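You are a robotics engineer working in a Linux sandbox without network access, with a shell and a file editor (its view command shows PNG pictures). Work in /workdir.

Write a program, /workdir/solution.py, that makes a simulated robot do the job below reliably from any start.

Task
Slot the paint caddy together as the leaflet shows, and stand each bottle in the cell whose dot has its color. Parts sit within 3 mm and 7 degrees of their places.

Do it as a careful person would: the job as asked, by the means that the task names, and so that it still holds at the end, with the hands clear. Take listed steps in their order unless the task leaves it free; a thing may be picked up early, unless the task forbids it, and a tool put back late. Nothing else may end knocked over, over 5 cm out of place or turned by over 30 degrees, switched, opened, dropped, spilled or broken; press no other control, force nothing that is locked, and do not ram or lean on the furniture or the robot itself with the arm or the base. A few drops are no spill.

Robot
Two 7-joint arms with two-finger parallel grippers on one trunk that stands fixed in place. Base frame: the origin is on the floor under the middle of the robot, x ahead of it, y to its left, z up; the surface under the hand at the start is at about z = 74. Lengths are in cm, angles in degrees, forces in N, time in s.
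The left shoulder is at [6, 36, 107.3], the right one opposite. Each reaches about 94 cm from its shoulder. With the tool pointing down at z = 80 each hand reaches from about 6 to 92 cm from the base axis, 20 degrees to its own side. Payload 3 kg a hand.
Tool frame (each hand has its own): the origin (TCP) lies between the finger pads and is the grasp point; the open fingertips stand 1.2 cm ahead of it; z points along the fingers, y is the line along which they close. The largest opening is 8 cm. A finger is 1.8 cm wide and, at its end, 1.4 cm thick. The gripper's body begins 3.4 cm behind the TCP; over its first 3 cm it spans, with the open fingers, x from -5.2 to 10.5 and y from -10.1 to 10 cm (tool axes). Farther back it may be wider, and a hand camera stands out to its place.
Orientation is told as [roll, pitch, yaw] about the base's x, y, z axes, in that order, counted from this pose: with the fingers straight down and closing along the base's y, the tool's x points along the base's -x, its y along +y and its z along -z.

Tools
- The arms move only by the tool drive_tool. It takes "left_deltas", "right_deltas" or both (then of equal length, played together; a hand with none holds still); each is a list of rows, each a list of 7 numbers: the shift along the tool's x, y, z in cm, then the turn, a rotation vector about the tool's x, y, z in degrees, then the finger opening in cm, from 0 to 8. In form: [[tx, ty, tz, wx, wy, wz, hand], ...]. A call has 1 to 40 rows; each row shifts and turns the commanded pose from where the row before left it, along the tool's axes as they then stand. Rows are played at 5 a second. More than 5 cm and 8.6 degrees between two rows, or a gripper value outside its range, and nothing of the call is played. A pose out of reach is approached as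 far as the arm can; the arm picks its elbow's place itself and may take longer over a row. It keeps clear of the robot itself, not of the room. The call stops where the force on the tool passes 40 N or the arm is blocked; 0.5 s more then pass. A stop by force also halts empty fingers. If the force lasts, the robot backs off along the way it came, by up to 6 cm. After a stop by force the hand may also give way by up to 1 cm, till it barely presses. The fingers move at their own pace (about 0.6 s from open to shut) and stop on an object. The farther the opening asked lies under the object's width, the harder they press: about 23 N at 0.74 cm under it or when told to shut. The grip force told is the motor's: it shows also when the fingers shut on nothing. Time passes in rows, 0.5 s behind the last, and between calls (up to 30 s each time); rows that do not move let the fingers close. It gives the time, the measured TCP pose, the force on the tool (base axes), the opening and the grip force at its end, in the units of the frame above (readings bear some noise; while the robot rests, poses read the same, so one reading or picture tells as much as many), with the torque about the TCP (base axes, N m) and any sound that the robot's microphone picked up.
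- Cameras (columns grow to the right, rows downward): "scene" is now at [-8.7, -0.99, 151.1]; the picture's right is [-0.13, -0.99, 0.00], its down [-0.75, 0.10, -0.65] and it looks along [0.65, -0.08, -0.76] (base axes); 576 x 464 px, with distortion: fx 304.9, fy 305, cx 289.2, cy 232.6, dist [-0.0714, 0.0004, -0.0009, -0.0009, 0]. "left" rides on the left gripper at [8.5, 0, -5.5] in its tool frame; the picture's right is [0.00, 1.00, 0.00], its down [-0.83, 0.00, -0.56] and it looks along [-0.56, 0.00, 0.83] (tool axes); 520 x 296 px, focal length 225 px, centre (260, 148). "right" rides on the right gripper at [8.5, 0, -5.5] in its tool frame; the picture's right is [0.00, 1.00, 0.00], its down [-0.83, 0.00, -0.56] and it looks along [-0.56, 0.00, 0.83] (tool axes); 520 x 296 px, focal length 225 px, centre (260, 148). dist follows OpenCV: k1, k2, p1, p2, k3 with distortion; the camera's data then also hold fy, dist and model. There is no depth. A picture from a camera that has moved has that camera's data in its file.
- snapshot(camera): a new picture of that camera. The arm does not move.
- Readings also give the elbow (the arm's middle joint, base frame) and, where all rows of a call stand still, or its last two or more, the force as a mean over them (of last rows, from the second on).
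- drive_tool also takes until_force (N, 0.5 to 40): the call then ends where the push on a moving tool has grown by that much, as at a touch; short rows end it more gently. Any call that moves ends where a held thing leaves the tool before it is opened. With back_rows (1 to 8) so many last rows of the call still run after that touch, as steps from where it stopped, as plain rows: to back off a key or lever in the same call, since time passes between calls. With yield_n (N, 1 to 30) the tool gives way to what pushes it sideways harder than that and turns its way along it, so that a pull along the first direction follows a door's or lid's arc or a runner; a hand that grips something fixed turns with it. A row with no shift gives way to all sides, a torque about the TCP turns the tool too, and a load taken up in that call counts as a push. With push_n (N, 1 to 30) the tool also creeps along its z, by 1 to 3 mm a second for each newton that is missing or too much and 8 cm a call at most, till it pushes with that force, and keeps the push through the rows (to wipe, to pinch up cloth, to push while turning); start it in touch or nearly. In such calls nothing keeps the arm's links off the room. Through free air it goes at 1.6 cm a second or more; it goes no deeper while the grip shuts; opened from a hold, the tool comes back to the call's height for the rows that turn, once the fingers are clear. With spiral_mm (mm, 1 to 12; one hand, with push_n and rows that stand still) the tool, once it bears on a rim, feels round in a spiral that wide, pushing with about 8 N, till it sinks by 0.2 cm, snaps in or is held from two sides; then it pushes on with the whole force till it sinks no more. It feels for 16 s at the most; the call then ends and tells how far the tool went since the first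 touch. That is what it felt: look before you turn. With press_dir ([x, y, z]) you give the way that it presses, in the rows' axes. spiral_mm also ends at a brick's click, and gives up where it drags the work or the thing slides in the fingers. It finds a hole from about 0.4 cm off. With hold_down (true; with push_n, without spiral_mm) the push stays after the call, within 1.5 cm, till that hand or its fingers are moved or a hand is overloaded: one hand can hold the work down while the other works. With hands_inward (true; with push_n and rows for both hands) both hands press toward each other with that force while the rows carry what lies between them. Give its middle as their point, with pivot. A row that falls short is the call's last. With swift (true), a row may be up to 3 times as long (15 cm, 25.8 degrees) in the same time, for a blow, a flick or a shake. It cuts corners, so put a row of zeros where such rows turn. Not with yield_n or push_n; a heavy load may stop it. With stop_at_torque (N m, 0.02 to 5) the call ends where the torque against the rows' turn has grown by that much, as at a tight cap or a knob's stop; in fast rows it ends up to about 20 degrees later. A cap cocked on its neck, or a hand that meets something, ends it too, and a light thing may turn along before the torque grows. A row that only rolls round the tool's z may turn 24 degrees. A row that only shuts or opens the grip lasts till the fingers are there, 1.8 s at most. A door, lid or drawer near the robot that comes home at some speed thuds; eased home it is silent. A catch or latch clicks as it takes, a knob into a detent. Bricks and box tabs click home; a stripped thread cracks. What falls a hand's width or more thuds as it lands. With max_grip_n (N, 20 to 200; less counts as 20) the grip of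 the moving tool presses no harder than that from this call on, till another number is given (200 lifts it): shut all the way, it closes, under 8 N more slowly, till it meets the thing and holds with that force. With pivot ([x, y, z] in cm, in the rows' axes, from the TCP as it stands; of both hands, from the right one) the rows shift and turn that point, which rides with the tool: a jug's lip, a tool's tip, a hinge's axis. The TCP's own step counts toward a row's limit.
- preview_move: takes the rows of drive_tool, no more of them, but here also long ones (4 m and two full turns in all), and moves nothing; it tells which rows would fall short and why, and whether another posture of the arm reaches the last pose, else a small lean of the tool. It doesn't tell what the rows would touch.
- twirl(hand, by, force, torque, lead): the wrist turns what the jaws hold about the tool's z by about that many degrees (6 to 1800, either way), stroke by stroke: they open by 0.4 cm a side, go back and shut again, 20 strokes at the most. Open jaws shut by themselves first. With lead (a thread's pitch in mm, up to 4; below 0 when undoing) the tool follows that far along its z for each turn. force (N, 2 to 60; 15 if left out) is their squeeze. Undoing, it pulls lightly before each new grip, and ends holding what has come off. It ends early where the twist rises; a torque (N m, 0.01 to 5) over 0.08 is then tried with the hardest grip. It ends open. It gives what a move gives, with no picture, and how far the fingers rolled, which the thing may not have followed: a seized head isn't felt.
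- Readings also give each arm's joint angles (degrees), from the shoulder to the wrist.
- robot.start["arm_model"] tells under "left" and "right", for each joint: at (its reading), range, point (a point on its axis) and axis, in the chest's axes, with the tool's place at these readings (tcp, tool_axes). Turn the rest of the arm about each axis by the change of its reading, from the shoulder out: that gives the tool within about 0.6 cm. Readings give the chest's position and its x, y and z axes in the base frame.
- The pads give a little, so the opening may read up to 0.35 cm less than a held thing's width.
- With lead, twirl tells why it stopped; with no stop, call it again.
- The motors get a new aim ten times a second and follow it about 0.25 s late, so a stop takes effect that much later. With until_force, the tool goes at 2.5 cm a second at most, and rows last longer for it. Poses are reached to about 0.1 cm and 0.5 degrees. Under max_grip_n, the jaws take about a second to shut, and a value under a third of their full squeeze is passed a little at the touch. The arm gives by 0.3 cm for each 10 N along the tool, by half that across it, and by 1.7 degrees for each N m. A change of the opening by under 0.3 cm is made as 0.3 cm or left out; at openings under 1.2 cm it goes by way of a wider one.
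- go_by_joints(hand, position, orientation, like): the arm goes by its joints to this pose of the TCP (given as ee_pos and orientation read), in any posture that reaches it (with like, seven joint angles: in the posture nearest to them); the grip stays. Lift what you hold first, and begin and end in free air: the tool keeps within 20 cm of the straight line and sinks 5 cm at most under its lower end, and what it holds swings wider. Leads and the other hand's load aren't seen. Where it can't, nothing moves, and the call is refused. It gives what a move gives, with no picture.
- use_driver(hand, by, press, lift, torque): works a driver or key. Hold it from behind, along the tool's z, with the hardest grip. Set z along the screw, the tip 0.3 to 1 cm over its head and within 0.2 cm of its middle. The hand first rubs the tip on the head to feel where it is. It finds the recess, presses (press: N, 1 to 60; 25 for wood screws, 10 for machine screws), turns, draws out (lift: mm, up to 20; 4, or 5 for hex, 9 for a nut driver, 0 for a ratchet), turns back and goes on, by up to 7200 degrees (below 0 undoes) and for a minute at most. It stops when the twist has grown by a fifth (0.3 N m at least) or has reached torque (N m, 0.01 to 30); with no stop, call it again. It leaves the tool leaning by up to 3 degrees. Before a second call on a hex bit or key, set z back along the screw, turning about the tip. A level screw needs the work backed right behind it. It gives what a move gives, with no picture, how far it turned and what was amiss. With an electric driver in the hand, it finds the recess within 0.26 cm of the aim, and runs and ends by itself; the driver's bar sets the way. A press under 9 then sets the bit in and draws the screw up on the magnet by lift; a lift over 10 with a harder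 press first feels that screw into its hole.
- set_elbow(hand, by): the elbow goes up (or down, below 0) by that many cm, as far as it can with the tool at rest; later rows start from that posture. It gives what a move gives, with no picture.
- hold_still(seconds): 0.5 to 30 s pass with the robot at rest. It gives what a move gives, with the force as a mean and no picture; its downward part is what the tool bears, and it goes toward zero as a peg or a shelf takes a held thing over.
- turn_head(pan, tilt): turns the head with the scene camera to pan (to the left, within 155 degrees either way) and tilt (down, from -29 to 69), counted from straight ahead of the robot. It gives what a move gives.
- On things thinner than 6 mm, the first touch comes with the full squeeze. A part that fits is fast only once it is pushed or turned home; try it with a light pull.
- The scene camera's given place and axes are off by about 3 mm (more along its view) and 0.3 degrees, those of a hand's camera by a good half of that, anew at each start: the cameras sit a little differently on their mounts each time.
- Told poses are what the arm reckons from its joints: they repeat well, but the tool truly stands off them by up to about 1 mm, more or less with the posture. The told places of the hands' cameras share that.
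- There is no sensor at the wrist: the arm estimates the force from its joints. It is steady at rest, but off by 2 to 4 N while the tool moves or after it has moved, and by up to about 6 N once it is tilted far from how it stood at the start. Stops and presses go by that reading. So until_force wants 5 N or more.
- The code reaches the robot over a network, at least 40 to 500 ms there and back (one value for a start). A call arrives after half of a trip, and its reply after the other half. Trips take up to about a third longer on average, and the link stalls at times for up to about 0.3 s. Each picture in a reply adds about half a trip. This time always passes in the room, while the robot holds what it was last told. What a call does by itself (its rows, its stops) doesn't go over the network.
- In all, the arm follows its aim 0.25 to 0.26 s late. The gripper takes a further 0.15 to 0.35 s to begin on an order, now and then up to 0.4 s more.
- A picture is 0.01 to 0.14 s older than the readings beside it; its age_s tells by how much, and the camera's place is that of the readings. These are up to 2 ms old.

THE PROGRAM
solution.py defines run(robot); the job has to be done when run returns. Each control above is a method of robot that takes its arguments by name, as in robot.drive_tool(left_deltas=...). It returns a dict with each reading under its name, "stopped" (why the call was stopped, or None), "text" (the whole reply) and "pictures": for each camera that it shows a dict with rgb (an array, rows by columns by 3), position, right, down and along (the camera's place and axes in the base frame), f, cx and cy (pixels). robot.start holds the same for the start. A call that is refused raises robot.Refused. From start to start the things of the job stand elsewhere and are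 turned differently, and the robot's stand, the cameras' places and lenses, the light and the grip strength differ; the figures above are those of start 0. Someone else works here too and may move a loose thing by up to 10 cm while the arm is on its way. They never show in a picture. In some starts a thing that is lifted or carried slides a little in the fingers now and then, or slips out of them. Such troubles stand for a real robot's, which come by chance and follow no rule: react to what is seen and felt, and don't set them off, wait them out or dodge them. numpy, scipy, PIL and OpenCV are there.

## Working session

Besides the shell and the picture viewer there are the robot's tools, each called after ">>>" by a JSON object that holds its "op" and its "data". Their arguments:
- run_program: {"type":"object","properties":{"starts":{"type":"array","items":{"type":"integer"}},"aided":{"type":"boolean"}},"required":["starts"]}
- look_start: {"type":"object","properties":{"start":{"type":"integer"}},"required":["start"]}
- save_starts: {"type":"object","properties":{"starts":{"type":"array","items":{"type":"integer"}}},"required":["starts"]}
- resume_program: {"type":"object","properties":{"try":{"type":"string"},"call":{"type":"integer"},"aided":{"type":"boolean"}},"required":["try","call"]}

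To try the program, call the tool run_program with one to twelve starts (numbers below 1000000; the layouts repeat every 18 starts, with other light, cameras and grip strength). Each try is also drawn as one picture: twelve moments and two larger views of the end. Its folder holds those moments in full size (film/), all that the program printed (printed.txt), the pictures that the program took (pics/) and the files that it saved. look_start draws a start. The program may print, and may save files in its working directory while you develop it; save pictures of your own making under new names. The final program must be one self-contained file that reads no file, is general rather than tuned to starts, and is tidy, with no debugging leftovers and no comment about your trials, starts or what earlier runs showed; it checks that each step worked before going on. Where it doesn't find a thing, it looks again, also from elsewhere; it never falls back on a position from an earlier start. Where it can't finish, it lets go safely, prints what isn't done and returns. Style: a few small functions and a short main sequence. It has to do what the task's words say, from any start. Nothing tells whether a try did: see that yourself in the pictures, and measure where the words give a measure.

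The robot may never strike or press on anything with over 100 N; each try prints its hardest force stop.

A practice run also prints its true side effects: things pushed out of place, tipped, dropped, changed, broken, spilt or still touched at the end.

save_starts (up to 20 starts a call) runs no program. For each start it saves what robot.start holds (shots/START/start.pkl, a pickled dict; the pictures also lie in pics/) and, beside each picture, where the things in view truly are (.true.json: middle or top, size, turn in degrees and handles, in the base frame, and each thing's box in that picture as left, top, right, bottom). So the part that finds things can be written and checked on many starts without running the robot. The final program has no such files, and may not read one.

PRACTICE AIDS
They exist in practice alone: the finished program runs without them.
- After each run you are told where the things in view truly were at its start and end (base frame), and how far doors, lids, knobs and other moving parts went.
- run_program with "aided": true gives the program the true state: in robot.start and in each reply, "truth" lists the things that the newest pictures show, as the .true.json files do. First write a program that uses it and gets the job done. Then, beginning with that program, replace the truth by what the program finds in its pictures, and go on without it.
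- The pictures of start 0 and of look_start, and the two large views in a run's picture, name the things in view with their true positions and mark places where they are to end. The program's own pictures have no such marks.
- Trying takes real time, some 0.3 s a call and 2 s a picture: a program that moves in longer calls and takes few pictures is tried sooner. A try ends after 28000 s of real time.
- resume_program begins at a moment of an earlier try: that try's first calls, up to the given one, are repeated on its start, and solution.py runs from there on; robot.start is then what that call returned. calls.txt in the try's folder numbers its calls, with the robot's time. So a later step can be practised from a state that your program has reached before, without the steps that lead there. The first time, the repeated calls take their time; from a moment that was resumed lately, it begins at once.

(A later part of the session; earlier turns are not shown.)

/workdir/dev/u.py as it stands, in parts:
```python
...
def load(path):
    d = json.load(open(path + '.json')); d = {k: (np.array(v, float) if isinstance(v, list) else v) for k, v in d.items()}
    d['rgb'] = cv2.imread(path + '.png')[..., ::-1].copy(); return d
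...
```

```bash
cd /workdir && cat dev/p8_steps.py; cat dev/dbg.py dev/x1.py dev/lib.py dev/build.sh dev/sum.sh
```

```text
# ---------------------------------------------------------------- taking and setting

def lookouts(bench, hand, shape, grip):
    """Two tool poses, the handier first, above and to either side of a grip: they show a plate's faces too."""
    aside = 3 if shape is BOTTLE else 3 + shape.height / 3
    poses = [shifted(grip @ pose(Y * sign * aside), Z * 6) for sign in (1, -1)]
    poses = [shifted(T, Z * max(0, bench.relief().lift(apply(T, hand_cloud(hand.opening)), 1.6))) for T in poses]
    poses.sort(key=lambda T: hand.stretch(T) + 0.3 * norm(T[:2, 3] - bench.base[:2, 3]))
    return [hand.within_reach(T) for T in poses]


def sight(bench, hand, thing, grip):
    """Corrects a thing's pose by looking at it from near the tool pose at which it will be gripped."""
    poses, views = lookouts(bench, hand, thing.shape, grip), []
    for T in poses if thing.fallen else [shifted(grip, Z * 6)] if thing.shape is BOTTLE else poses[:1]:
        bench.call(hand, T)
        views.append(hand.look())
    sure, seen = (settle if thing.fallen else refine)(thing, views, bench.things(thing))
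    note('  seen', rel(inv(thing.pose) @ seen.pose), '%.2f' % sure, true_error(seen))  # DEV
    if sure < 0.25:
        raise Trouble(f'the {thing.shape.name} is not where it was')
    thing.pose = min(alike(thing.shape, seen.pose), key=lambda T: norm(turn_of(inv(T) @ thing.pose)))


def close_on(hand, shape, where, grip):
    """Slides the open fingers over a thing at a pose and shuts them."""
    goal = where @ grip.pose
    hand.move(goal @ pose(Z * grip.sink), step=0.25 if grip.sink else 0.5, until_force=6 if grip.sink else 10)
    if norm(hand.pose[:3, 3] - goal[:3, 3]) > 0.25 + grip.sink and (inv(goal) @ hand.pose)[2, 3] < -0.25:
        raise Trouble(f'the hand met something on its way to the {shape.name}')
    hand.grip(0)
    if not -0.4 < hand.width - grip.width < 0.25:
        raise Trouble(f'the fingers did not close on the {shape.name}')
    held = inv(grip.pose)
    hand.load = Thing(shape, shifted(held, (inv(hand.pose) @ where - held)[:3, 3] * (1, 0, 1)))
    hand.taken, hand.change = hand.load.pose, np.zeros(2)


def take(bench, thing, way):
    """Looks at a thing from close by, grips it and lifts it a little."""
    hand, grip, turn = way.hand, way.grip, inv(thing.pose) @ way.start
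    note('TAKE', thing.shape.name, 'FALLEN' * bool(thing.fallen), thing.middle - bench.base[:3, 3], hand.side, 'cost %.1f' % way.cost, 'grip', rel(grip.pose @ DOWN).round(), grip.width, 'pick', np.hstack(hand.angles(way.start @ grip.pose)[:2]).round(), 'put', np.hstack(hand.angles(way.goal @ grip.pose)[:2]).round(), way.goal[2, 3].round(1))  # DEV
    hand.opening = min(grip.width + grip.slack, 8)
    sight(bench, hand, thing, way.start @ grip.pose)
    goal = thing.pose @ turn @ grip.pose
    hand.travel(shifted(goal, way_out(goal) * 3.7), bench.relief())
    close_on(hand, thing.shape, thing.pose @ turn, grip)
    bench.loose.remove(thing)
    view, hand.origin = hand.look(), thing.pose @ turn
    spread = np.array([0.05, 0.05, 0.05, 0.3, 0.2, 0.3]) * (5 if thing.fallen else 1)
    steps = block((-0.4, 0.4), (0, 0), (-0.2, 0.2), step=0.1)
    held = scan(hand.held, [view], shifts(steps), bench.things(), 0.2 * norm(steps))[1]
    hand.load.pose = hand.taken = inv(hand.pose) @ fit([held], [view], spread, bench.things(), spans=(2, 1.5))[0]
    hand.load.seat = thing.seat
    note('  grip', rel(grip.pose @ hand.load.pose), hand.width, true_error(hand.held))  # DEV
    hand.move(shifted(hand.pose, Z * 2), step=0.5)


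def track(hand, view, others, touched=False):
    """Finds how far the held thing has slid down between the pads since it was taken, or swung at a touch."""
    shape, taken = hand.load.shape, hand.pose @ hand.taken
    steps = grid(np.arange(-0.32, 1.0, 0.08), np.arange(-8, 8.1, 1) if touched else [0]).reshape(-1, 2)
    steps = steps[hand.change[0] + steps[:, 0] > -0.1]
    poses = [shifted(hand.pose @ spin(Y, swing) @ hand.taken, -Z * slide) for slide, swing in hand.change + steps]
    costs = np.abs(steps) @ ((0.2, 0.003) if touched else (0.04, 0))
    score, thing = scan(Thing(shape, taken), [view], inv(taken) @ poses, others, costs)
    T, share = fit([thing], [view], [0.03, 0.05, 0.06, 0.3, 0.5, 0.3], others, spans=(2.5, 1.5, 1.5))
    if share > 0.2:
        hand.change = hand.change + steps[norm((poses - thing.pose).reshape(-1, 16)).argmin()]
        hand.load.pose = inv(hand.pose) @ T
    note('  track', hand.change, rel(inv(taken) @ T), '%.2f %.2f' % (score, share), true_error(hand.held))  # DEV


def observe(bench, hand, touched=False):
    view = hand.look()
    bench.follow_caddy([view], bench.loose + [hand.held])
    track(hand, view, bench.things(), touched)


def let_go(hand):
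    hand.load = None
    hand.grip(min(hand.width + 0.8, 8))
    hand.move(shifted(hand.pose, way_out(hand.pose) * 4), step=1.5)


def confirm(bench, hand, seat):
    """Looks whether the plate that the hand has just left is home in its seat."""
    bench.call(hand, lookouts(bench, hand, seat.shape, shifted(hand.pose, -4 * Z))[0])
    view = hand.look()
    bench.follow_caddy([view], bench.loose + [bench.seated(seat)])
    score, thing = bench.in_seat(seat, [view])
    note('  confirm', rel(inv(bench.seated(seat).pose) @ thing.pose), '%.2f' % score)  # DEV
    if score < 0.25 or not bench.sits(thing, seat):
        raise Trouble(f'the {seat.shape.name} is not home in its place')


def insert(bench, hand, seat, goal):
    """Brings the held thing over its seat, lines it up by sight and lowers it in."""
    shape, goal = seat.shape, inv(bench.base) @ goal
    drop = goal[2, 3] - seat.pose[2, 3]
    entry = (GROOVE if shape is DIVIDER else SIDE.height) - drop

    def aim(offset):
        return bench.base @ shifted(goal, offset) @ inv(hand.load.pose)

    bench.call(hand, aim(X * np.sign(goal[0, 3]) * (shape is BOTTLE) + Z * (entry + 2.5)))
    observe(bench, hand)
    for dither in ((0, 0, 0), (0, 0, 0), (0.12, 0, 0), (-0.12, 0, 0), (0, 0.07, 0), (0, -0.07, 0)):
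        dither = np.multiply(dither, 1 if shape is DIVIDER else 2)
        hand.move(aim(Z * (entry + 0.8)), step=1)
        observe(bench, hand)
        hand.move(aim(dither + Z * (entry + 0.3)))
        touched = hand.move(aim(dither - Z * 0.3 * (drop < 0.1)), step=0.3, until_force=7)
        left = (inv(bench.base @ goal) @ hand.held.pose)[2, 3]
        note('  push', dither, touched, 'left %.2f' % left, hand.reply[hand.side + '_force'])  # DEV
        if left < (0.25 if shape is DIVIDER else 1.0):
            let_go(hand)
            if shape is not BOTTLE:
                confirm(bench, hand, seat)
            bench.filled.append(seat)
            return
        hand.move(shifted(hand.pose, Z * (entry + 0.8 - left)), step=1)
        observe(bench, hand, touched=True)
    raise Trouble(f'the {shape.name} does not go into its place')


def set_down(bench, hand, goal):
    """Lowers the held thing till it rests at a goal, feeling for the gap if that is in a rack, and lets go."""
    thing = hand.load
    bench.call(hand, shifted(goal, Z * 3.5) @ inv(thing.pose))
    track(hand, hand.look(), bench.things())
    for aside in (0, 0.12, -0.12, 0.24, -0.24, 0.36, -0.36, 0):
        aim = goal @ pose(Y * aside) @ inv(thing.pose)
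        hand.move(shifted(aim, Z * 2.2), step=1)
        touched = hand.move(shifted(aim, Z * -0.5), step=0.3, until_force=6)
        note('  down', aside, touched, 'left %.2f' % (hand.pose[2, 3] - aim[2, 3]))  # DEV
        if hand.pose[2, 3] - aim[2, 3] < 1.05:
            break
        hand.move(shifted(aim, Z * 2.2), step=1)
    else:
        hand.move(aim, step=0.3, until_force=6)
    let_go(hand)
    thing.pose, thing.fallen = goal, goal[2, 3] > MAT + 2 or (thing.shape is not BOTTLE and goal[2, 2] < 0.98)
    bench.loose.append(thing)


def pass_on(bench, first, second):
    """Hands the plate that one plan's hand holds over to the other's."""
    giver, taker, shape = first.hand, second.hand, first.hand.load.shape
    bench.call(giver, first.goal @ inv(giver.load.pose))
    sure, seen = settle(giver.held, [giver.look()], ())
    note('  PASS', rel(second.grip.pose @ DOWN).round(), rel(first.goal).round(), np.hstack(taker.angles(first.goal @ second.grip.pose)[:2]).round(), 'seen', rel(inv(giver.held.pose) @ seen.pose), '%.2f' % sure, true_error(seen))  # DEV
    where = seen.pose if sure > 0.25 else giver.held.pose
    taker.opening = second.grip.width + second.grip.slack
    away = unit(taker.pose[:3, 3] - giver.pose[:3, 3]) * (0, 1, 0)
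    ready = where @ second.grip.pose @ pose(-4 * Z)
    taker.travel(shifted(ready @ pose(-6 * Z), away * 10), bench.relief())
    taker.move(ready @ pose(-6 * Z), ready, step=2.5)
    close_on(taker, shape, where, second.grip)
    taker.origin, giver.load = second.goal, None
    giver.grip(min(giver.width + first.grip.slack, 8))
    giver.move(giver.pose @ pose(-10 * Z), shifted(giver.pose @ pose(-10 * Z), -away * 10), step=2.5)


def carry(bench, thing, way, onward=None, seat=None):
    """Carries out a plan, into a seat or on by the other hand, unless a bottle has to be set aside first."""
    for bottle in in_the_way(bench, thing, way)[:1]:
        thing, onward, seat = bottle, None, None
        way = plan(bench, bottle, top_grips(BOTTLE), resting_goals(bench, bottle))
    last = onward or way
    try:
        take(bench, thing, way)
        if onward:
            pass_on(bench, way, onward)
        if seat:
            insert(bench, last.hand, seat, last.goal)
        else:
            set_down(bench, last.hand, last.goal)
    except Trouble:
        way.hand.failed += [T @ way.grip.pose for T in (way.start, way.goal)]
        raise


def plan_righting(bench, thing):
    """The plans, for one hand or two, that bring a fallen thing back on its feet."""
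    if thing.shape is not BOTTLE or thing.pose[2, 2] > 0.3:
        with suppress(NoWay):
            return [plan(bench, thing, tight_grips(thing.shape), resting_goals(bench, thing))]
    return [plan_standing(bench, thing)] if thing.shape is BOTTLE else plan_passing(bench, thing)


def put_right(bench, thing):
    carry(bench, thing, *plan_righting(bench, thing))


def clear_round(bench, thing):
    """Moves the standing plate or bottle that is nearest to a fallen thing away from it."""
    def distance(other):
        return norm((other.cloud - thing.middle)[:, :2]).min()

    seats = {bench.seated(seat): seat for seat in bench.filled if seat.shape is DIVIDER and not bench.locked(seat)}
    standing = [other for other in bench.loose if other.pose[2, 2] > 0.97 and other is not thing] + list(seats)
    for other in sorted((other for other in standing if distance(other) < 9), key=distance):
        places = {T.tobytes(): (cost, T, None) for cost, T in resting_goals(bench, other)}
        if other.shape is DIVIDER:
            places |= {T.tobytes(): (cost, T, seat) for seat in bench.open_seats(DIVIDER) for cost, T in seat_goals(bench, seat)}
        goals = [(cost, T) for cost, T, _ in places.values() if distance(Thing(other.shape, T)) > 9.5]
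        if other in seats:
            bench.filled.remove(seats[other])
            bench.loose.append(other)
        try:
            way = plan(bench, other, tight_grips(other.shape), goals)
        except NoWay:
            if other in seats:
                bench.filled.append(seats[other])
                bench.loose.remove(other)
            continue
        note('CLEAR')  # DEV
        return carry(bench, other, way, seat=places[way.goal.tobytes()][2])
    raise NoWay(f'nothing round the {thing.shape.name} can be moved')


def drag(bench, thing):
    """Presses the shut fingers on a fallen thing and draws it into the open."""
    way = plan_drag(bench, thing)
    hand, by = way.hand, (way.goal - way.start)[:3, 3]
    note('DRAG', thing.shape.name, thing.middle - bench.base[:3, 3], 'by', by, hand.side, np.hstack(hand.angles(way.start)[:2]).round())  # DEV
    hand.opening = 0
    bench.call(hand, shifted(way.start, Z * 2))
    if not hand.move(shifted(way.start, Z * -1), step=0.3, until_force=5):
        raise Trouble(f'the {thing.shape.name} is not where it was')
    count, axes = int(norm(by) / 0.5), hand.pose[:3, :3]
    hand.drive([np.r_[by @ axes / count, 0, 0, 0]] * count, push_n=5, press_dir=list(-Z @ axes))
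    note('  dragged', hand.measured[:3, 3] - way.goal[:3, 3], hand.reply[hand.side + '_force'], hand.reply['stopped'])  # DEV
    hand.pose = hand.measured
    hand.move(shifted(hand.pose, Z * 4))
    hand.opening = 8


def advance(bench):
    """Does the next piece of the job that can be done; what has fallen comes first."""
    fallen = sorted((thing for thing in bench.loose if thing.fallen), key=lambda thing: thing.pose[2, 2] > 0.97)
    for remedy, thing in itertools.product((put_right, clear_round, drag), fallen):
        with suppress(NoWay):
            remedy(bench, thing)
            return bench.survey()
    seat = bench.open_seats()[0]
    due = [thing for thing in bench.loose if thing.shape is seat.shape and (thing.shape is not BOTTLE or thing.seat)]
    due.sort(key=lambda thing: (not thing.upright, norm((thing.middle - bench.base[:3, 3]) * (0.5, 1, 0))))
    for thing in due:
        with suppress(NoWay):
            if not thing.upright:
                return put_right(bench, thing)
            way = plan(bench, thing, top_grips(thing.shape), seat_goals(bench, thing.seat or seat))
            return carry(bench, thing, way, seat=thing.seat or seat)
    for thing in due:
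        thing.fallen = True
    raise Trouble(f'no {seat.shape.name} can be {"reached" if due else "found"}')


def clear_hands(bench):
    """Puts back what a hand still holds and draws both hands away."""
    for hand in sorted(bench.hands, key=lambda hand: hand.load is not None):
        with suppress(Trouble):
            if hand.load:
                set_down(bench, hand, hand.origin)
        with suppress(Trouble):
            let_go(hand)
        hand.opening = 8


def run(robot):
    bench = Bench(robot)
    bench.locate()
    bench.survey()
    troubles = 0
    for _ in range(45):
        if not bench.open_seats():
            bench.survey()
        if not bench.open_seats() or troubles >= 8:
            break
        try:
            advance(bench)
        except Trouble as trouble:
            note('TROUBLE', trouble)  # DEV
            troubles += 1
            clear_hands(bench)
            bench.survey()
    for hand in bench.hands:
        bench.park(hand)
    note('OPEN', len(bench.open_seats()))  # DEV


# ---- development wrapper
import pickle, time, traceback, random
np.set_printoptions(precision=2, suppress=True, linewidth=200)
MAXCALLS, MAXWALL = 1100, 1700
_LOG, _DUMPS, _T0, _NOW = [], [], time.time(), {}
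DROPS = globals().get('DROPS', lambda rng: {})
def note(*a):
    with open('notes.txt', 'a') as f: print('[%d %.0f]' % (_NOW.get('n', 0), _NOW.get('time', 0)), *a, file=f)
def rel(T): return np.r_[T[:3, 3], turn_of(T)]
def true_error(thing):
    ts = [t for t in _NOW.get('truth') or [] if thing.shape.name in t['name']]
    if not ts: return ''
    t = min(ts, key=lambda t: norm(np.array(t['centre']) - thing.middle))
    d = thing.middle - t['centre']
    return 'err %s tilt %s' % (d, t['tilt']) if norm(d) < 3 else ''
def dump(b, views, earlier):
    th = lambda t: (t.shape.name, t.pose, t.fallen, t.seat and b.seats.index(t.seat))
    _DUMPS.append(dict(n=_NOW['n'], views=[v.n for v in views], earlier=[v and v.n for v in earlier], base=b.base, home=b.home, dots=b.dots, area=b.area,
                       loose=[th(t) for t in b.loose], filled=[b.seats.index(s) for s in b.filled], racks=[(r.shape.plate.name, r.pose) for r in b.racks],
                       mounts={h.side: h.mount for h in b.hands}, start={k: v for k, v in _NOW['start'].items() if k != 'pictures'}))
_look = Hand.look
def _look2(self):
    v = _look(self); v.n = _NOW['n']; return v
Hand.look = _look2
_travel = Hand.travel
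def _travel2(self, goal, relief):
    if self.load:
        k = self.load.shape.name; _NOW[k] = _NOW.get(k, 0) + 1
        _NOW['drop'] = _NOW['drops'].get((k, _NOW[k]))
    _travel(self, goal, relief)
Hand.travel = _travel2
class Spy:
    def __init__(s, robot):
        s.r, s.start, s.Refused = robot, robot.start, robot.Refused
        _NOW.update(robot.start); _NOW['n'] = 0; _NOW['start'] = robot.start
        _NOW['drops'] = DROPS(random.Random(int(robot.start['pictures']['scene']['rgb'].sum())))
        if _NOW['drops']: note('drops', _NOW['drops'])
    def __getattr__(s, name):
        def call(**kw):
            if _NOW['n'] > MAXCALLS or time.time() - _T0 > MAXWALL: raise SystemExit('DEV cap')
            drop = _NOW.pop('drop', None) if name == 'drive_tool' else None
            if drop is not None:
                key = [k for k in kw if 'deltas' in k][0]; rows = kw[key]; j = min(int(drop * (len(rows) - 2)) if drop < 1 else min(drop, len(rows) - 2), 32)
                rows = (rows + [[0.] * 7] * 6)[:j + 6]; w = min(_NOW[key[:-6] + 'width'] + 1.0, 8.)
                kw[key] = [r[:6] + [w if j <= i < j + 3 else 0.] for i, r in enumerate(rows)]
            r = getattr(s.r, name)(**kw)
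            _NOW['n'] += 1
            if drop is not None:
                r = dict(r); r['stopped'] = 'forced'; r[key[:-6] + 'width'] = 0.0; note('FORCED DROP', drop, r[key[:-6] + 'ee_pos'])
            if name == 'snapshot':
                p = dict(r['pictures'][kw['camera']]); p['rgb'] = cv2.imencode('.png', p['rgb'])[1]
                _LOG.append((_NOW['n'], kw['camera'], p, {k: v for k, v in _NOW.items() if k.startswith(('left', 'right', 'time'))}, r.get('truth')))
                if r.get('truth') is not None: _NOW['truth'] = r['truth']
            else:
                _NOW.update({k: v for k, v in r.items() if k != 'truth'})
                if name != 'preview_move':
                    side = 'left' if 'left_deltas' in kw or kw.get('hand') == 'left' else 'right'
                    extra = [l for l in r['text'].split('\n') if not l.startswith(('left_', 'right_', 'time', 'chest', 'head pan', 'left joints allow', 'right joints allow'))]
                    with open('moves.txt', 'a') as f: print(_NOW['n'], r['time'], name[:5], side[0], r[side + '_ee_pos'], r[side + '_orientation'], 'F', r[side + '_force'], 'w', r[side + '_width'], r[side + '_gripper_force'], 'E', np.round(r[side + '_elbow']).astype(int), {k: v for k, v in kw.items() if 'deltas' not in k} or '', ' '.join(extra)[:260], file=f)
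            return r
        return call
_run = run
def run(robot):
    try:
        _run(Spy(robot))
    except BaseException:
        note(traceback.format_exc()[-900:])
    finally:
        pickle.dump(_LOG, open('log.pkl', 'wb')); pickle.dump(_DUMPS, open('dumps.pkl', 'wb')); note('wall', round(time.time() - _T0), 'cpu', round(time.process_time()))


def DROPS(rng):
    when = lambda: rng.randint(1, 16) if rng.random() < 0.75 else rng.uniform(0.3, 0.95)
    return {('divider', rng.randint(1, 6)): when(), ('side', rng.randint(1, 2)) if rng.random() < 0.6 else ('handle', 1): when(), ('bottle', rng.randint(2, 9)): when()}
import glob, sys, time
sys.path.insert(0, '/workdir/dev')
from u import *
for f in sorted(glob.glob('/workdir/dev/p[0-9]*_*.py')): exec(compile(open(f).read(), f, 'exec'))
def note(*a): print(*a) if VERBOSE[0] else None
VERBOSE=[1]
def true_error(t): return ''
np.set_printoptions(precision=2, suppress=True, linewidth=170)
def draw(view, things, others=(), im=None, sc=3, col=(0,255,0)):
    if im is None: im = cv2.resize(np.clip(view.rgb*(130/max(view.rgb.mean(),70)),0,255).astype(np.uint8), None, fx=sc, fy=sc, interpolation=cv2.INTER_CUBIC)
    if things:
        P = outline_of(view, things, others)[:, :3]
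        if len(P):
            for q in view.project(P): cv2.circle(im, tuple(int(round(v)) for v in (q + .5) * sc - .5), 1 if sc>2 else 0, col, -1)
    return im
def truth(run): return pickle.load(open(f'runs/{run}/truth.pkl','rb'))
def rel(T): return np.r_[T[:3, 3], turn_of(T)]
def shots(run):
    """call number -> (camera, picture, readings, truth)"""
    out = {}
    for n, cam, p, rd, tr in pickle.load(open(f'runs/{run}/log.pkl', 'rb')):
        p['rgb'] = cv2.imdecode(p['rgb'], 1); out[n] = (cam, p, rd, tr)
    return out
def survey(s, tags, cache={}):
    if not cache: cache.update(pickle.load(open('/workdir/dev/mounts.pkl', 'rb')))
    V = views(f'005_start{s}')
    return [View(V[t], cache[s, t[0]][0], 8) for t in tags.split()], cache[s, 'L'][1]
STARTS = (0,1,2,3,4,7,8,11,12)
def dump(*a): pass
SHAPES = dict(divider=DIVIDER, side=SIDE, handle=HANDLE, bottle=BOTTLE)
class Fake: pass
def replay(run, k, S=None):
    """the bench as it was at its k-th survey, with that survey's views and the earlier ones"""
    d = pickle.load(open(f'runs/{run}/dumps.pkl', 'rb'))[k]; S = S or shots(run)
    r = Fake(); r.start = d['start']; b = Bench(r)
    b.base, b.home, b.dots, b.area = d['base'], d['home'], d['dots'], d['area']
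    for name, T, fallen, seat in d['loose']:
        t = Thing(SHAPES[name], T, fallen); t.seat = seat and b.seats[seat]; b.loose.append(t)
    b.filled = [b.seats[i] for i in d['filled']]; b.racks = [Thing(Rack(SHAPES[n]), T) for n, T in d['racks']]
    for h in b.hands: h.mount = d['mounts'][h.side]
    V = lambda n: n and View(S[n][1], d['mounts'][S[n][0]], S[n][2][S[n][0] + '_width'])
    b.known = True; b.truth = {t['name'] + str(t['centre']): t for n in d['views'] for t in S[n][3] or []}; b.d = d
    return b, [V(n) for n in d['views']], [V(n) for n in d['earlier']]
#!/bin/bash
# build.sh [experiment.py] : development build with the logging wrapper
cd /workdir; cat dev/p[0-9]*_*.py $@ dev/dbg.py > solution.py; python3 -m py_compile solution.py
#!/bin/bash
# sum.sh runprefix : short summary of runs
for d in /workdir/runs/$1_*; do echo "== $(basename $d): $(grep -c TAKE $d/notes.txt) takes, $(grep -c push $d/notes.txt) pushes, $(tail -1 $d/notes.txt)"; grep -E "${2:-TROUBLE|OPEN|Error|Trouble|SystemExit|FALLEN}" $d/notes.txt | grep -v "slipped.*forced" | cut -c1-${3:-130}; done
```

```bash
cd /workdir && ls runs | tail -12; for s in 62 70 61; do echo == $s; grep -n -i -E "leant|forearm|meet" runs/016_start$s/moves.txt | cut -c1-330 | head -5; done; cat runs/016_start70/printed.txt | head; ls runs/016_start70 runs/016_start70/film
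```

```text
015_start64
015_start65
016_start61
016_start62
016_start65
016_start66
016_start67
016_start68
016_start69
016_start70
016_start71
016_start72
== 62
354:511 1196.0 drive r [55.19, -37.52, 79.35] [-0.2, 39.2, 60.2] F [0.6, 1.8, 1.6] w 4.85 0.1 E [ 20  -7 109] {'until_force': 10} the right forearm leant on something, up to 45 N hardest press of base, trunk or arm so far: 44 N stops so far: 1 stopped in row 6 (right hand): the arm was blocked (forearm on something outside); the
355:512 1197.0 drive l [45.95, 44.1, 105.92] [0.0, -0.4, -0.2] F [-1.0, 0.2, -0.9] w 7.98 0.1 E [  3  26 138]  the right forearm leant on something, up to 8 N hardest press of base, trunk or arm so far: 44 N stops so far: 1
356:513 1198.8 drive l [45.91, 44.11, 109.9] [0.0, -0.4, -0.2] F [-1.7, -0.8, -1.7] w 7.98 0.0 E [  2  26 138]  the right forearm leant on something, up to 8 N hardest press of base, trunk or arm so far: 44 N stops so far: 1
357:514 1200.1 drive r [55.22, -37.56, 79.42] [-0.2, 39.5, 60.2] F [0.7, 1.1, 1.6] w 5.64 0.0 E [ 20  -7 108]  the right forearm leant on something, up to 11 N hardest press of base, trunk or arm so far: 44 N stops so far: 1
358:515 1202.0 drive r [55.21, -37.56, 83.29] [0.0, 39.6, 60.3] F [1.3, 0.4, 0.5] w 5.64 0.1 E [ 19  -6 110]  the right forearm leant on something, up to 11 N hardest press of base, trunk or arm so far: 44 N stops so far: 1
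== 70
91:137 309.3 drive l [46.9, 39.82, 104.08] [-0.3, -0.3, -16.7] F [1.7, -3.0, 0.6] w 2.57 0.1 E [  2  53 135]  the left forearm leant on something, up to 29 N stops so far: 1 stopped in row 5 (left hand): the arm was blocked; the commanded pose is now the measured one
93:139 312.0 drive l [46.89, 39.88, 108.07] [-0.3, -0.3, -16.7] F [0.4, -3.4, -1.3] w 3.38 0.2 E [  1  53 134]  the left forearm leant on something, up to 17 N stops so far: 1
97:143 317.8 drive l [46.92, 39.45, 108.01] [-0.3, -0.3, -16.6] F [0.3, -3.2, -1.2] w 7.99 0.1 E [  1  54 134]  the left forearm leant on something, up to 19 N stops so far: 2 stopped in row 3 (left hand): the arm was blocked; the commanded pose is now the measured one
== 61
314:460 1108.2 drive l [65.6, 35.84, 95.78] [35.6, -14.6, -160.8] F [-1.6, -1.7, -1.3] w 2.56 0.0 E [ 22  53 130]  the left forearm leant on something, up to 25 N stops so far: 1 stopped in row 26 (left hand): the arm was blocked (forearm on something outside); the commanded pose is now the measured one
315:461 1109.3 drive l [65.58, 35.82, 95.74] [35.6, -14.4, -161.0] F [-1.2, -1.9, -1.3] w 3.35 0.1 E [ 22  53 130]  the left forearm leant on something, up to 16 N stops so far: 1
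316:462 1110.4 drive l [65.58, 35.81, 95.9] [35.6, -14.4, -161.2] F [-0.9, -1.8, -1.7] w 3.35 0.0 E [ 22  53 130]  the left forearm leant on something, up to 31 N stops so far: 2 stopped in row 2 (left hand): the arm was blocked; the commanded pose is now the measured one
317:463 1117.3 drive l [45.98, 44.13, 105.96] [0.0, 0.0, 0.0] F [0.3, -1.3, 0.4] w 7.99 0.1 E [  7  17 134]  the left forearm leant on something, up to 16 N stops so far: 2
360:531 1333.1 drive l [62.63, 37.45, 97.6] [23.4, -23.5, -138.0] F [-0.5, -2.2, -1.0] w 2.59 0.1 E [ 19  52 132]  the left forearm leant on something, up to 47 N hardest press of base, trunk or arm so far: 45 N stops so far: 3 stopped in row 23 (left hand): the arm was blocked; the commanded pose is now the measured one
runs/016_start70:
calls.txt
dumps.pkl
film
film.png
log.pkl
moves.txt
notes.txt
pics
printed.txt
solution.py

runs/016_start70/film:
00_0s.png
01_19s.png
02_38s.png
03_60s.png
04_81s.png
05_115s.png
06_137s.png
07_156s.png
08_194s.png
09_241s.png
10_272s.png
11_318s.png
```

```bash
cd /workdir && python3 - <<'E'
import pickle, numpy as np
np.set_printoptions(precision=2, suppress=True, linewidth=170)
s = pickle.load(open('shots/0/start.pkl','rb'))
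for side in ('left','right'):
    m = s['arm_model'][side]
    for k,v in m.items(): print(side,k,np.array(v).round(2).tolist())
print(s['text'][:1500])
E
```

```text
left at [7.16, -17.97, 7.01, 136.19, 2.46, 61.67, 12.67]
left range [[-164.0, 164.0], [-99.0, 99.0], [-164.0, 164.0], [6.0, 174.0], [-164.0, 164.0], [-33.0, 179.0], [-209.0, 119.0]]
left point [[6.0, 36.0, 0.0], [6.0, 36.0, 0.0], [-3.67, 37.21, 30.06], [3.93, 35.24, 32.58], [40.65, 26.63, 21.62], [40.65, 26.63, 21.62], [49.24, 24.7, 10.92]]
left axis [[0.0, 0.0, -1.0], [0.12, 0.99, 0.0], [0.31, -0.04, -0.95], [0.24, 0.97, 0.04], [-0.86, 0.19, 0.47], [0.22, 0.98, -0.0], [-0.0, 0.0, 1.0]]Traceback (most recent call last):
  File "<stdin>", line 6, in <module>
numpy._core._exceptions._UFuncOutputCastingError: Cannot cast ufunc 'multiply' output from dtype('float64') to dtype('bool') with casting rule 'same_kind'
```

View /workdir/runs/016_start70/film/11_318s.png

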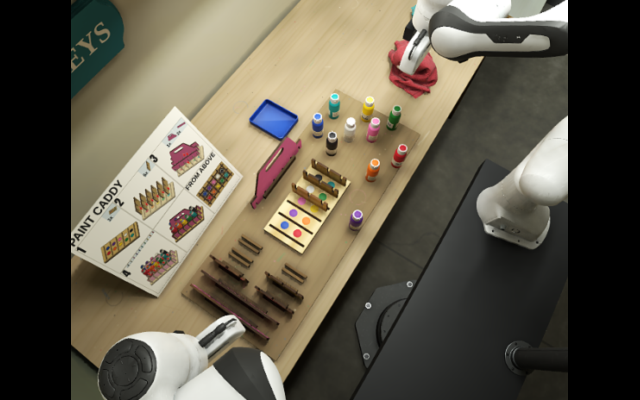

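```bash
cd /workdir && sed -n 78,92p runs/016_start70/moves.txt | cut -c1-150; python3 - <<'E'
import pickle, numpy as np
s = pickle.load(open('shots/0/start.pkl','rb'))
for side in ('left','right'):
    m = s['arm_model'][side]
    for k,v in m.items(): print(side,k,v)
print(s['text'][:1500])
print(s.keys())
E
```

```text
114 249.4 drive r [45.91, -43.99, 106.14] [-0.1, 0.0, -0.2] F [1.2, 0.4, -1.8] w 7.99 0.1 E [  0 -37 139]  
115 251.8 drive l [50.08, -3.05, 100.01] [0.0, -9.9, 0.2] F [1.7, -1.7, -0.9] w 7.99 0.1 E [ 13  25 137]  
117 255.6 drive l [54.14, 18.95, 99.95] [0.0, 0.3, 74.8] F [0.4, -1.8, -0.9] w 7.99 0.0 E [ 13  34 139]  
119 259.4 drive l [50.1, 21.94, 99.93] [0.3, -0.2, 0.1] F [2.3, -4.2, -1.9] w 7.99 0.1 E [ 12  44 139]  
121 263.6 drive l [54.13, 26.95, 99.95] [-0.2, 0.1, -79.9] F [0.4, -1.3, -2.0] w 7.99 0.0 E [ 16  51 135]  
123 267.6 drive l [46.06, 44.08, 105.91] [-0.1, -0.3, 0.0] F [-0.2, -2.5, -1.8] w 7.99 0.1 E [  0  53 134]  
124 271.9 drive r [41.99, -5.11, 104.03] [-0.3, 9.8, -0.1] F [0.5, 0.8, -1.9] w 7.99 0.1 E [  9 -32 140]  
126 276.1 drive r [56.04, -9.05, 100.07] [0.2, -0.2, 89.9] F [-0.9, -0.1, 0.1] w 7.99 0.0 E [ 18 -31 138]  
128 280.3 drive r [42.02, -27.13, 103.98] [-0.1, 9.6, 0.2] F [1.1, 1.5, -1.4] w 7.99 0.0 E [  1 -35 140]  
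130 283.1 drive r [58.02, -29.15, 103.99] [-0.1, 0.4, -0.1] F [0.3, -0.7, -2.5] w 7.99 0.1 E [ 13 -35 139]  
132 285.9 drive r [58.03, -47.09, 104.09] [0.1, -0.3, 0.2] F [1.3, -0.8, -2.6] w 7.99 0.1 E [ 14 -38 139]  
134 288.6 drive r [44.02, -47.04, 104.04] [-0.2, 10.1, -0.3] F [2.8, 0.9, -0.3] w 7.99 0.1 E [  4 -36 140]  
136 307.3 drive r [45.96, -44.01, 106.08] [-0.1, -0.2, 0.1] F [0.5, -0.6, -1.9] w 7.99 0.0 E [  1 -35 140]  
137 309.3 drive l [46.9, 39.82, 104.08] [-0.3, -0.3, -16.7] F [1.7, -3.0, 0.6] w 2.57 0.1 E [  2  53 135]  the left forearm leant on something, up to 
138 310.4 drive l [46.9, 39.81, 104.08] [-0.3, -0.3, -16.7] F [1.8, -3.1, 0.5] w 3.38 0.0 E [  2  53 135]  stops so far: 1
left at [7.16, -17.97, 7.01, 136.19, 2.46, 61.67, 12.67]
left range [[-164.0, 164.0], [-99.0, 99.0], [-164.0, 164.0], [6.0, 174.0], [-164.0, 164.0], [-33.0, 179.0], [-209.0, 119.0]]
left point [[6.0, 36.0, 0.0], [6.0, 36.0, 0.0], [-3.67, 37.21, 30.06], [3.93, 35.24, 32.58], [40.65, 26.63, 21.62], [40.65, 26.63, 21.62], [49.24, 24.7, 10.92]]
left axis [[0.0, 0.0, -1.0], [0.1246, 0.9922, 0.0], [0.3061, -0.0384, -0.9512], [0.2389, 0.9703, 0.0377], [-0.8589, 0.1931, 0.4744], [0.2193, 0.9757, -0.0001], [-0.0002, 0.0001, 1.0]]
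left slides [False, False, False, False, False, False, False]
left tcp [49.24, 24.7, 0.92]
left tool_axes [[-1.0, 0.0, -0.0002], [0.0, 1.0, -0.0001], [0.0002, -0.0001, -1.0]]
right at [7.61, 3.98, 5.05, 126.4, -0.47, 49.57, 12.94]
right range [[-164.0, 164.0], [-99.0, 99.0], [-164.0, 164.0], [6.0, 174.0], [-164.0, 164.0], [-33.0, 179.0], [-209.0, 119.0]]
right point [[6.0, -36.0, 0.0], [6.0, -36.0, 0.0], [8.18, -35.71, 31.52], [16.21, -33.9, 30.95], [49.94, -26.21, 12.37], [49.94, -26.21, 12.37], [58.53, -24.24, 1.68]]
right axis [[0.0, 0.0, 1.0], [-0.1325, 0.9912, 0.0], [0.0689, 0.0092, 0.9976], [-0.219, 0.9757, 0.0061], [0.7425, 0.1707, -0.6477], [-0.2242, 0.9745, -0.0001], [0.001, 0.0001, -1.0]]
right slides [False, False, False, False, False, False, False]
right tcp [58.54, -24.24, -8.32]
right tool_axes [[-1.0, -0.0003, -0.001], [-0.0003, 1.0, 0.0001], [0.001, 0.0001, -1.0]]
time: 0.0
left_ee_pos: [49.22, 24.69, 108.24]
left_orientation: [0.0, 0.0, 0.0]
left_force: [0.0, 0.0, 0.0]
left_ft_torque: [0.0, 0.0, 0.0]
left_width: 8.0
left_gripper_force: 0.1
left_joint angles: [7.2, -18.0, 7.0, 136.2, 2.5, 61.7, 12.7]
left_elbow: [3.91, 35.2, 139.9]
right_ee_pos: [58.54, -24.25, 98.97]
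right_orientation: [0.0, -0.1, 0.0]
right_force: [0.0, 0.0, 0.0]
right_ft_torque: [0.0, 0.0, 0.0]
right_width: 8.0
right_gripper_force: 0.0
right_joint angles: [7.6, 4.0, 5.1, 126.4, -0.5, 49.6, 12.9]
right_elbow: [16.19, -33.91, 138.3]
chest position: [0.02, 0.01, 107.28]
chest axes: [[1.0, 0.0, 0.0], [0.0, 1.0, 0.0], [0.0, 0.0, 1.0]]
head pan, tilt: [-7.3, 49.4]
dict_keys(['stopped', 'text', 'time', 'left_ee_pos', 'left_orientation', 'left_force', 'left_ft_torque', 'left_width', 'left_gripper_force', 'left_joint angles', 'left_elbow', 'right_ee_pos', 'right_orientation', 'right_force', 'right_ft_torque', 'right_width', 'right_gripper_force', 'right_joint angles', 'right_elbow', 'chest position', 'chest axes', 'head pan, tilt', 'pictures', 'arm_model'])
```

```bash
cd /workdir && python3 - <<'E'
import pickle, numpy as np, glob, json, os
np.set_printoptions(precision=1, suppress=True, linewidth=170)
for k in range(18):
    s = pickle.load(open(f'shots/{k}/start.pkl','rb'))
    p = s['pictures']['scene']
    print(k, np.array(p['position']), np.array(p['along']).round(2), s['left_elbow'], s['right_elbow'], s['chest position'], 'head' if 'head pan, tilt' in s else '')
E
ls runs/016_start70/pics | head -3; for s in 61 62 70; do cat runs/016_start$s/pics/*scene*.json | head -c 400; echo; done
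```

```text
0 [ -8.7  -1.  151.1] [ 0.7 -0.1 -0.8] [3.91, 35.2, 139.9] [16.19, -33.91, 138.3] [0.02, 0.01, 107.28] head
1 [ 42.1 -20.8 191.6] [ 0.2  0.1 -1. ] [13.4, 32.9, 138.99] [8.0, -35.8, 139.9] [0.0, 0.01, 107.28] 
2 [ -5.4 -74.3 128.7] [ 0.7  0.6 -0.4] [16.19, 31.6, 138.0] [8.61, -36.2, 139.9] [-0.01, -0.01, 107.3] 
3 [ 49.1 -28.1 186.6] [ 0.1  0.1 -1. ] [12.3, 32.92, 139.21] [15.4, -36.08, 138.58] [0.01, -0.0, 107.28] 
4 [ 12.4  56.9 136.1] [ 0.6 -0.6 -0.6] [14.1, 33.41, 138.79] [16.68, -33.99, 138.1] [-0.01, -0.01, 107.33] 
5 [ 45.8 -99.1 127.6] [-0.   0.9 -0.5] [12.51, 33.7, 139.21] [10.8, -34.5, 139.61] [-0.0, -0.01, 107.32] 
6 [ 39.5 -50.7 181.6] [ 0.2  0.3 -0.9] [20.49, 32.01, 136.28] [7.8, -35.3, 139.91] [-0.02, -0.01, 107.3] 
7 [ 50.6  -7.1 186.4] [ 0.1 -0.  -1. ] [17.69, 32.6, 137.6] [7.79, -35.1, 139.9] [-0.0, 0.0, 107.29] 
8 [  0.2 -71.5 200.8] [ 0.4  0.4 -0.8] [19.4, 31.2, 136.68] [-1.41, -36.0, 139.09] [0.01, 0.01, 107.3] 
9 [ 47.3  10.4 184.9] [ 0.2 -0.1 -1. ] [7.5, 34.59, 139.89] [5.3, -35.89, 140.0] [0.01, -0.02, 107.3] 
10 [ 45.8 -42.4 185.8] [ 0.2  0.3 -0.9] [12.5, 32.31, 139.09] [-1.1, -36.09, 139.19] [0.0, -0.0, 107.3] 
11 [ 45.4 -15.7 184.2] [ 0.2  0.2 -0.9] [13.18, 34.29, 139.11] [2.91, -35.42, 139.8] [-0.01, -0.01, 107.31] 
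12 [ 36.3  12.  186.6] [ 0.2 -0.  -1. ] [2.71, 35.4, 139.8] [6.4, -34.91, 139.9] [-0.02, -0.0, 107.3] 
13 [ 20.4  27.  216.1] [ 0.2 -0.2 -0.9] [11.4, 34.6, 139.48] [7.38, -34.92, 139.89] [0.01, 0.0, 107.3] 
14 [ 35.5  30.2 185.4] [ 0.2 -0.2 -1. ] [13.31, 34.51, 139.1] [19.9, -31.71, 136.5] [-0.01, 0.01, 107.31] 
15 [ 15.5 -84.1 122. ] [ 0.5  0.8 -0.4] [14.7, 33.6, 138.71] [9.92, -34.6, 139.69] [-0.01, -0.01, 107.3] 
16 [ 12.7  14.5 216.4] [ 0.2 -0.1 -1. ] [20.6, 32.4, 136.29] [5.79, -35.28, 140.0] [-0.01, 0.01, 107.3] 
17 [ 37.4  -1.6 184.9] [ 0.2  0.1 -1. ] [8.9, 35.2, 139.79] [13.69, -34.5, 139.01] [0.0, 0.01, 107.3] 
000_left.json
000_left.png
000_right.json
{"position": [50.09, 2.12, 185.25], "right": [-0.5622, -0.827, 0.0], "down": [-0.8184, 0.5563, -0.1439], "along": [0.119, -0.0809, -0.9896], "f": 422.6, "cx": 289.2, "cy": 232.6, "fy": 422.7, "dist": [-0.0714, 0.0004, -0.0009, -0.0009, 0], "model": "radial", "age_s": 0.037}
{"position": [21.28, 40.31, 170.73], "right": [-0.7031, -0.7111, 0.0], "down": [-0.585, 0.5784, -0.5686], "along": [0.4043, -0.3997, -0.8226], "f": 457.4, "cx": 289.2, "cy": 232.6, "fy": 457.6, "dist": [-0.0714, 0.0004, -0.0009, -0.0009, 0], "model": "radial", "age_s": 0.091}
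{"position": [30.54, 25.85, 180.91], "right": [-0.8414, -0.5405, 0.0], "down": [-0.505, 0.7861, -0.3565], "along": [0.1927, -0.3, -0.9343], "f": 445.6, "cx": 289.2, "cy": 232.6, "fy": 445.7, "dist": [-0.0714, 0.0004, -0.0009, -0.0009, 0], "model": "radial", "age_s": 0.083}
```

```bash
cd /workdir && python3 - <<'E'
from PIL import Image
import glob
a = Image.open(sorted(glob.glob('runs/016_start62/film/*'))[-1]); b = Image.open(sorted(glob.glob('runs/016_start61/film/*'))[-1])
im = Image.new('RGB', (1280, 400)); im.paste(a,(0,0)); im.paste(b,(640,0)); im.save('v/a.png')
E
ls runs/016_start62/film runs/016_start61/film | tr '\n' ' '
```

```text
runs/016_start61/film: 00_0s.png 01_42s.png 02_129s.png 03_184s.png 04_269s.png 05_418s.png 06_574s.png 07_913s.png 08_1126s.png 09_1316s.png 10_1630s.png 11_1838s.png  runs/016_start62/film: 00_0s.png 01_42s.png 02_87s.png 03_172s.png 04_241s.png 05_345s.png 06_530s.png 07_765s.png 08_997s.png 09_1166s.png 10_1366s.png 11_1531s.png 
```

View /workdir/v/a.png

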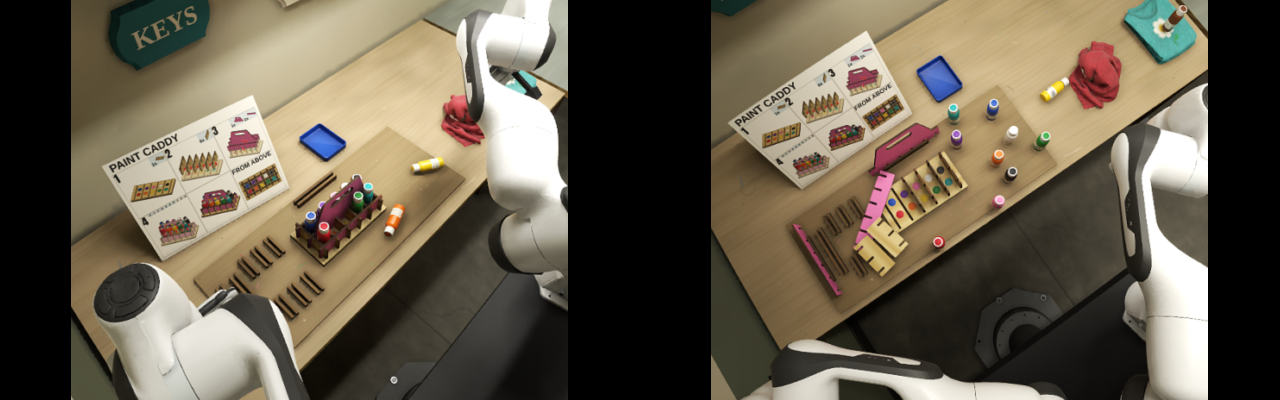

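```bash
cd /workdir && python3 - <<'E'
from PIL import Image
import pickle, numpy as np
ims=[Image.fromarray(pickle.load(open(f'shots/{k}/start.pkl','rb'))['pictures']['scene']['rgb']) for k in (5,15,8,6)]
im = Image.new('RGB', (1152, 928))
for i,a in enumerate(ims): im.paste(a,(576*(i%2),464*(i//2)))
im.save('v/a.png')
E
```

```text
(no output)
```

View /workdir/v/a.png

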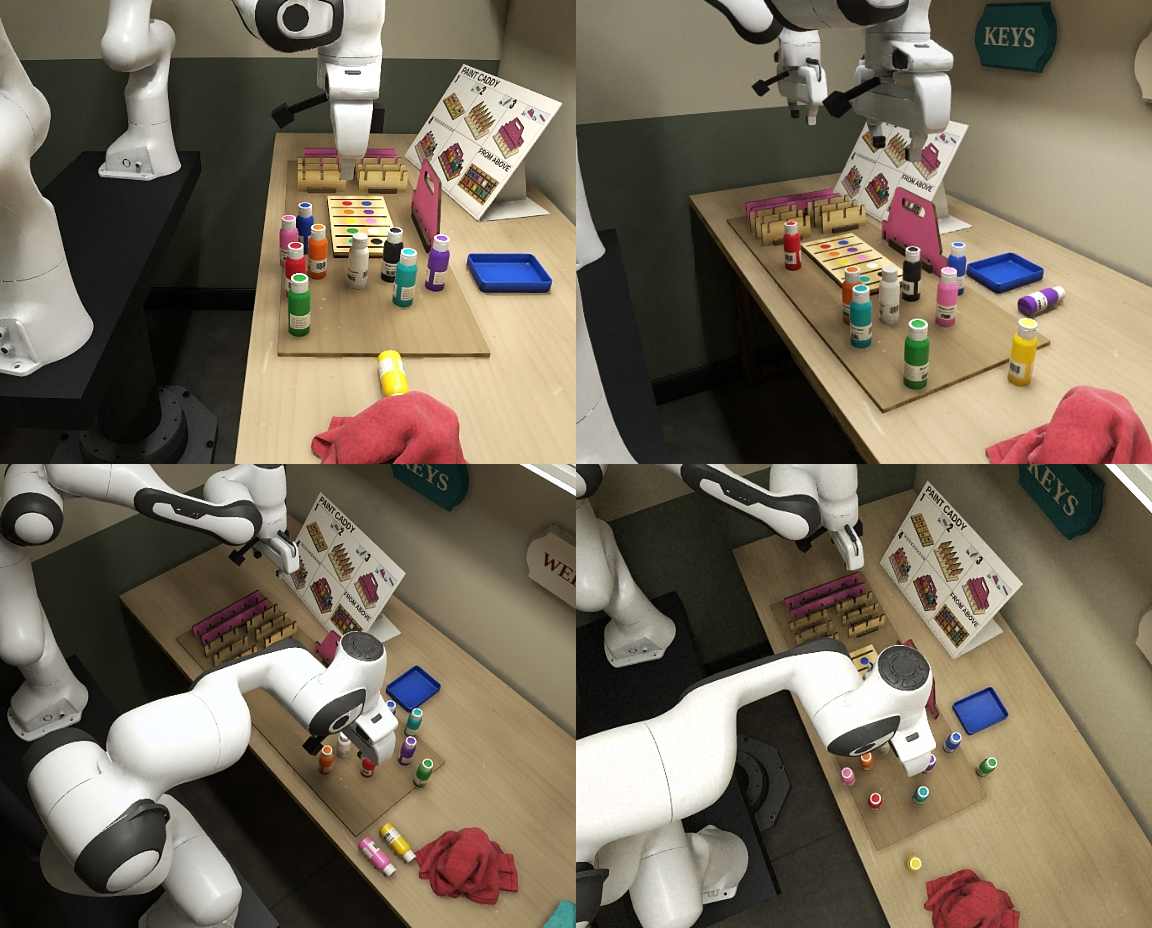

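```bash
cd /workdir && python3 - <<'E'
import pickle, numpy as np, cv2
np.set_printoptions(precision=1, suppress=True)
def hit(k,u,v,z):
    p=pickle.load(open(f'shots/{k}/start.pkl','rb'))['pictures']['scene']
    K=np.array([[p['f'],0,p['cx']],[0,p['fy'],p['cy']],[0,0,1]])
    x,y=cv2.undistortPoints(np.array([[[u,v]]],float),K,np.array(p['dist']))[0,0]
    r=x*np.array(p['right'])+y*np.array(p['down'])+np.array(p['along']); o=np.array(p['position'])
    return o+r*(z-o[2])/r[2]
print('5 table corner',hit(5,276,133,74),'skirting',hit(5,200,308,0), 'shelf', hit(5,200,151,74))
print('8 table corner',hit(8,120,596-464,74))
print('6 table corner',hit(6,733-576,549-464,74), 'skirt', hit(6,740-576,672-464,0))
print('15 table corner',hit(15,690-576,193,74), 'skirt', hit(15,700-576,395,0))
E
python3 - <<'E'
from PIL import Image
import glob
fs=sorted(glob.glob('/workdir/runs/016_start62/film/*'))
print(fs[9])
E
sed -n 335,354p runs/016_start62/moves.txt | cut -c1-140
```

```text
5 table corner [38.9 66.9 74. ] skirting [ 7.1 69.2  0. ] shelf [16.6 49.2 74. ]
8 table corner [38.2 62.9 74. ]
6 table corner [39. 57. 74.] skirt [18.7 53.9  0. ]
15 table corner [39.  71.7 74. ] skirt [31.6 68.2  0. ]
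/workdir/runs/016_start62/film/09_1166s.png
486 1142.1 drive r [62.56, -5.11, 93.35] [0.1, 0.1, 0.1] F [0.6, -0.1, -0.7] w 2.51 25.4 E [ 15  -7 119]  
488 1144.6 drive r [61.56, -4.98, 91.61] [0.1, 0.1, 0.0] F [1.3, 1.5, 0.1] w 2.51 25.3 E [ 14  -7 119]  
490 1146.8 drive r [61.55, -5.12, 91.03] [0.1, 0.8, 0.5] F [-0.3, 1.2, -0.6] w 2.51 25.9 E [ 15  -7 119]  
491 1149.8 drive r [61.52, -5.02, 88.1] [0.1, 0.8, 0.5] F [1.4, 1.7, 0.1] w 2.51 24.8 E [ 15  -6 118] {'until_force': 7} 
492 1151.2 drive r [61.52, -5.02, 88.09] [0.1, 0.8, 0.5] F [1.5, 1.7, 0.8] w 3.31 0.1 E [ 15  -6 118]  
493 1153.0 drive r [61.51, -5.08, 92.05] [0.1, 0.8, 0.5] F [1.6, 0.2, -0.7] w 3.31 0.0 E [ 14  -7 120]  
494 1159.5 drive r [49.35, -51.9, 82.53] [-0.2, -0.2, -92.1] F [0.5, 1.7, 0.7] w 4.81 0.0 E [ 27 -13 117]  
496 1161.9 drive r [49.13, -51.78, 80.1] [0.1, 0.1, -92.6] F [1.4, 0.2, -0.3] w 4.81 0.1 E [ 27 -13 117]  
497 1164.3 drive r [49.14, -51.73, 76.45] [0.1, 0.1, -92.6] F [0.2, 1.4, 1.8] w 4.81 0.0 E [ 28 -13 115] {'until_force': 10} 
498 1165.8 drive r [49.14, -51.71, 76.46] [0.1, 0.1, -92.6] F [0.4, 1.4, 1.9] w 3.34 25.6 E [ 28 -13 115]  
500 1168.3 drive r [49.07, -51.77, 78.45] [0.1, 0.1, -92.6] F [1.0, 2.1, -1.1] w 3.34 25.0 E [ 28 -13 116]  
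501 1177.2 drive r [52.51, -41.18, 80.43] [0.4, -0.1, 42.5] F [1.2, 1.5, -0.2] w 3.34 25.2 E [ 22 -10 119]  
502 1179.8 drive r [52.97, -39.81, 80.65] [0.3, -0.4, 59.6] F [0.5, 1.0, -0.4] w 3.34 25.2 E [ 22 -10 120]  
504 1181.9 drive r [52.97, -39.81, 79.34] [-0.2, -0.3, 60.1] F [-0.5, 0.5, 0.9] w 3.34 24.7 E [ 22 -10 119]  
505 1184.7 drive r [53.09, -39.81, 77.37] [-0.3, 0.1, 60.0] F [2.5, -0.4, -0.5] w 3.34 24.8 E [ 23 -10 118] {'until_force': 6} stopped in ro
506 1186.2 drive r [53.03, -39.74, 77.37] [-0.3, 0.1, 60.5] F [2.5, 0.6, -0.8] w 4.14 0.0 E [ 23 -10 118]  
507 1188.0 drive r [52.98, -39.78, 81.36] [-0.3, 0.1, 60.5] F [0.2, 1.5, -1.1] w 4.14 0.1 E [ 21 -10 120]  
508 1191.6 drive r [54.17, -37.56, 82.88] [-0.1, 39.7, 60.0] F [0.3, 0.1, 0.5] w 4.85 0.1 E [ 19  -6 110]  
510 1194.0 drive r [54.89, -37.56, 80.85] [0.6, 40.1, 61.0] F [0.7, 0.4, 1.8] w 4.85 0.0 E [ 20  -6 109]  
511 1196.0 drive r [55.19, -37.52, 79.35] [-0.2, 39.2, 60.2] F [0.6, 1.8, 1.6] w 4.85 0.1 E [ 20  -7 109] {'until_force': 10} the right fore
```

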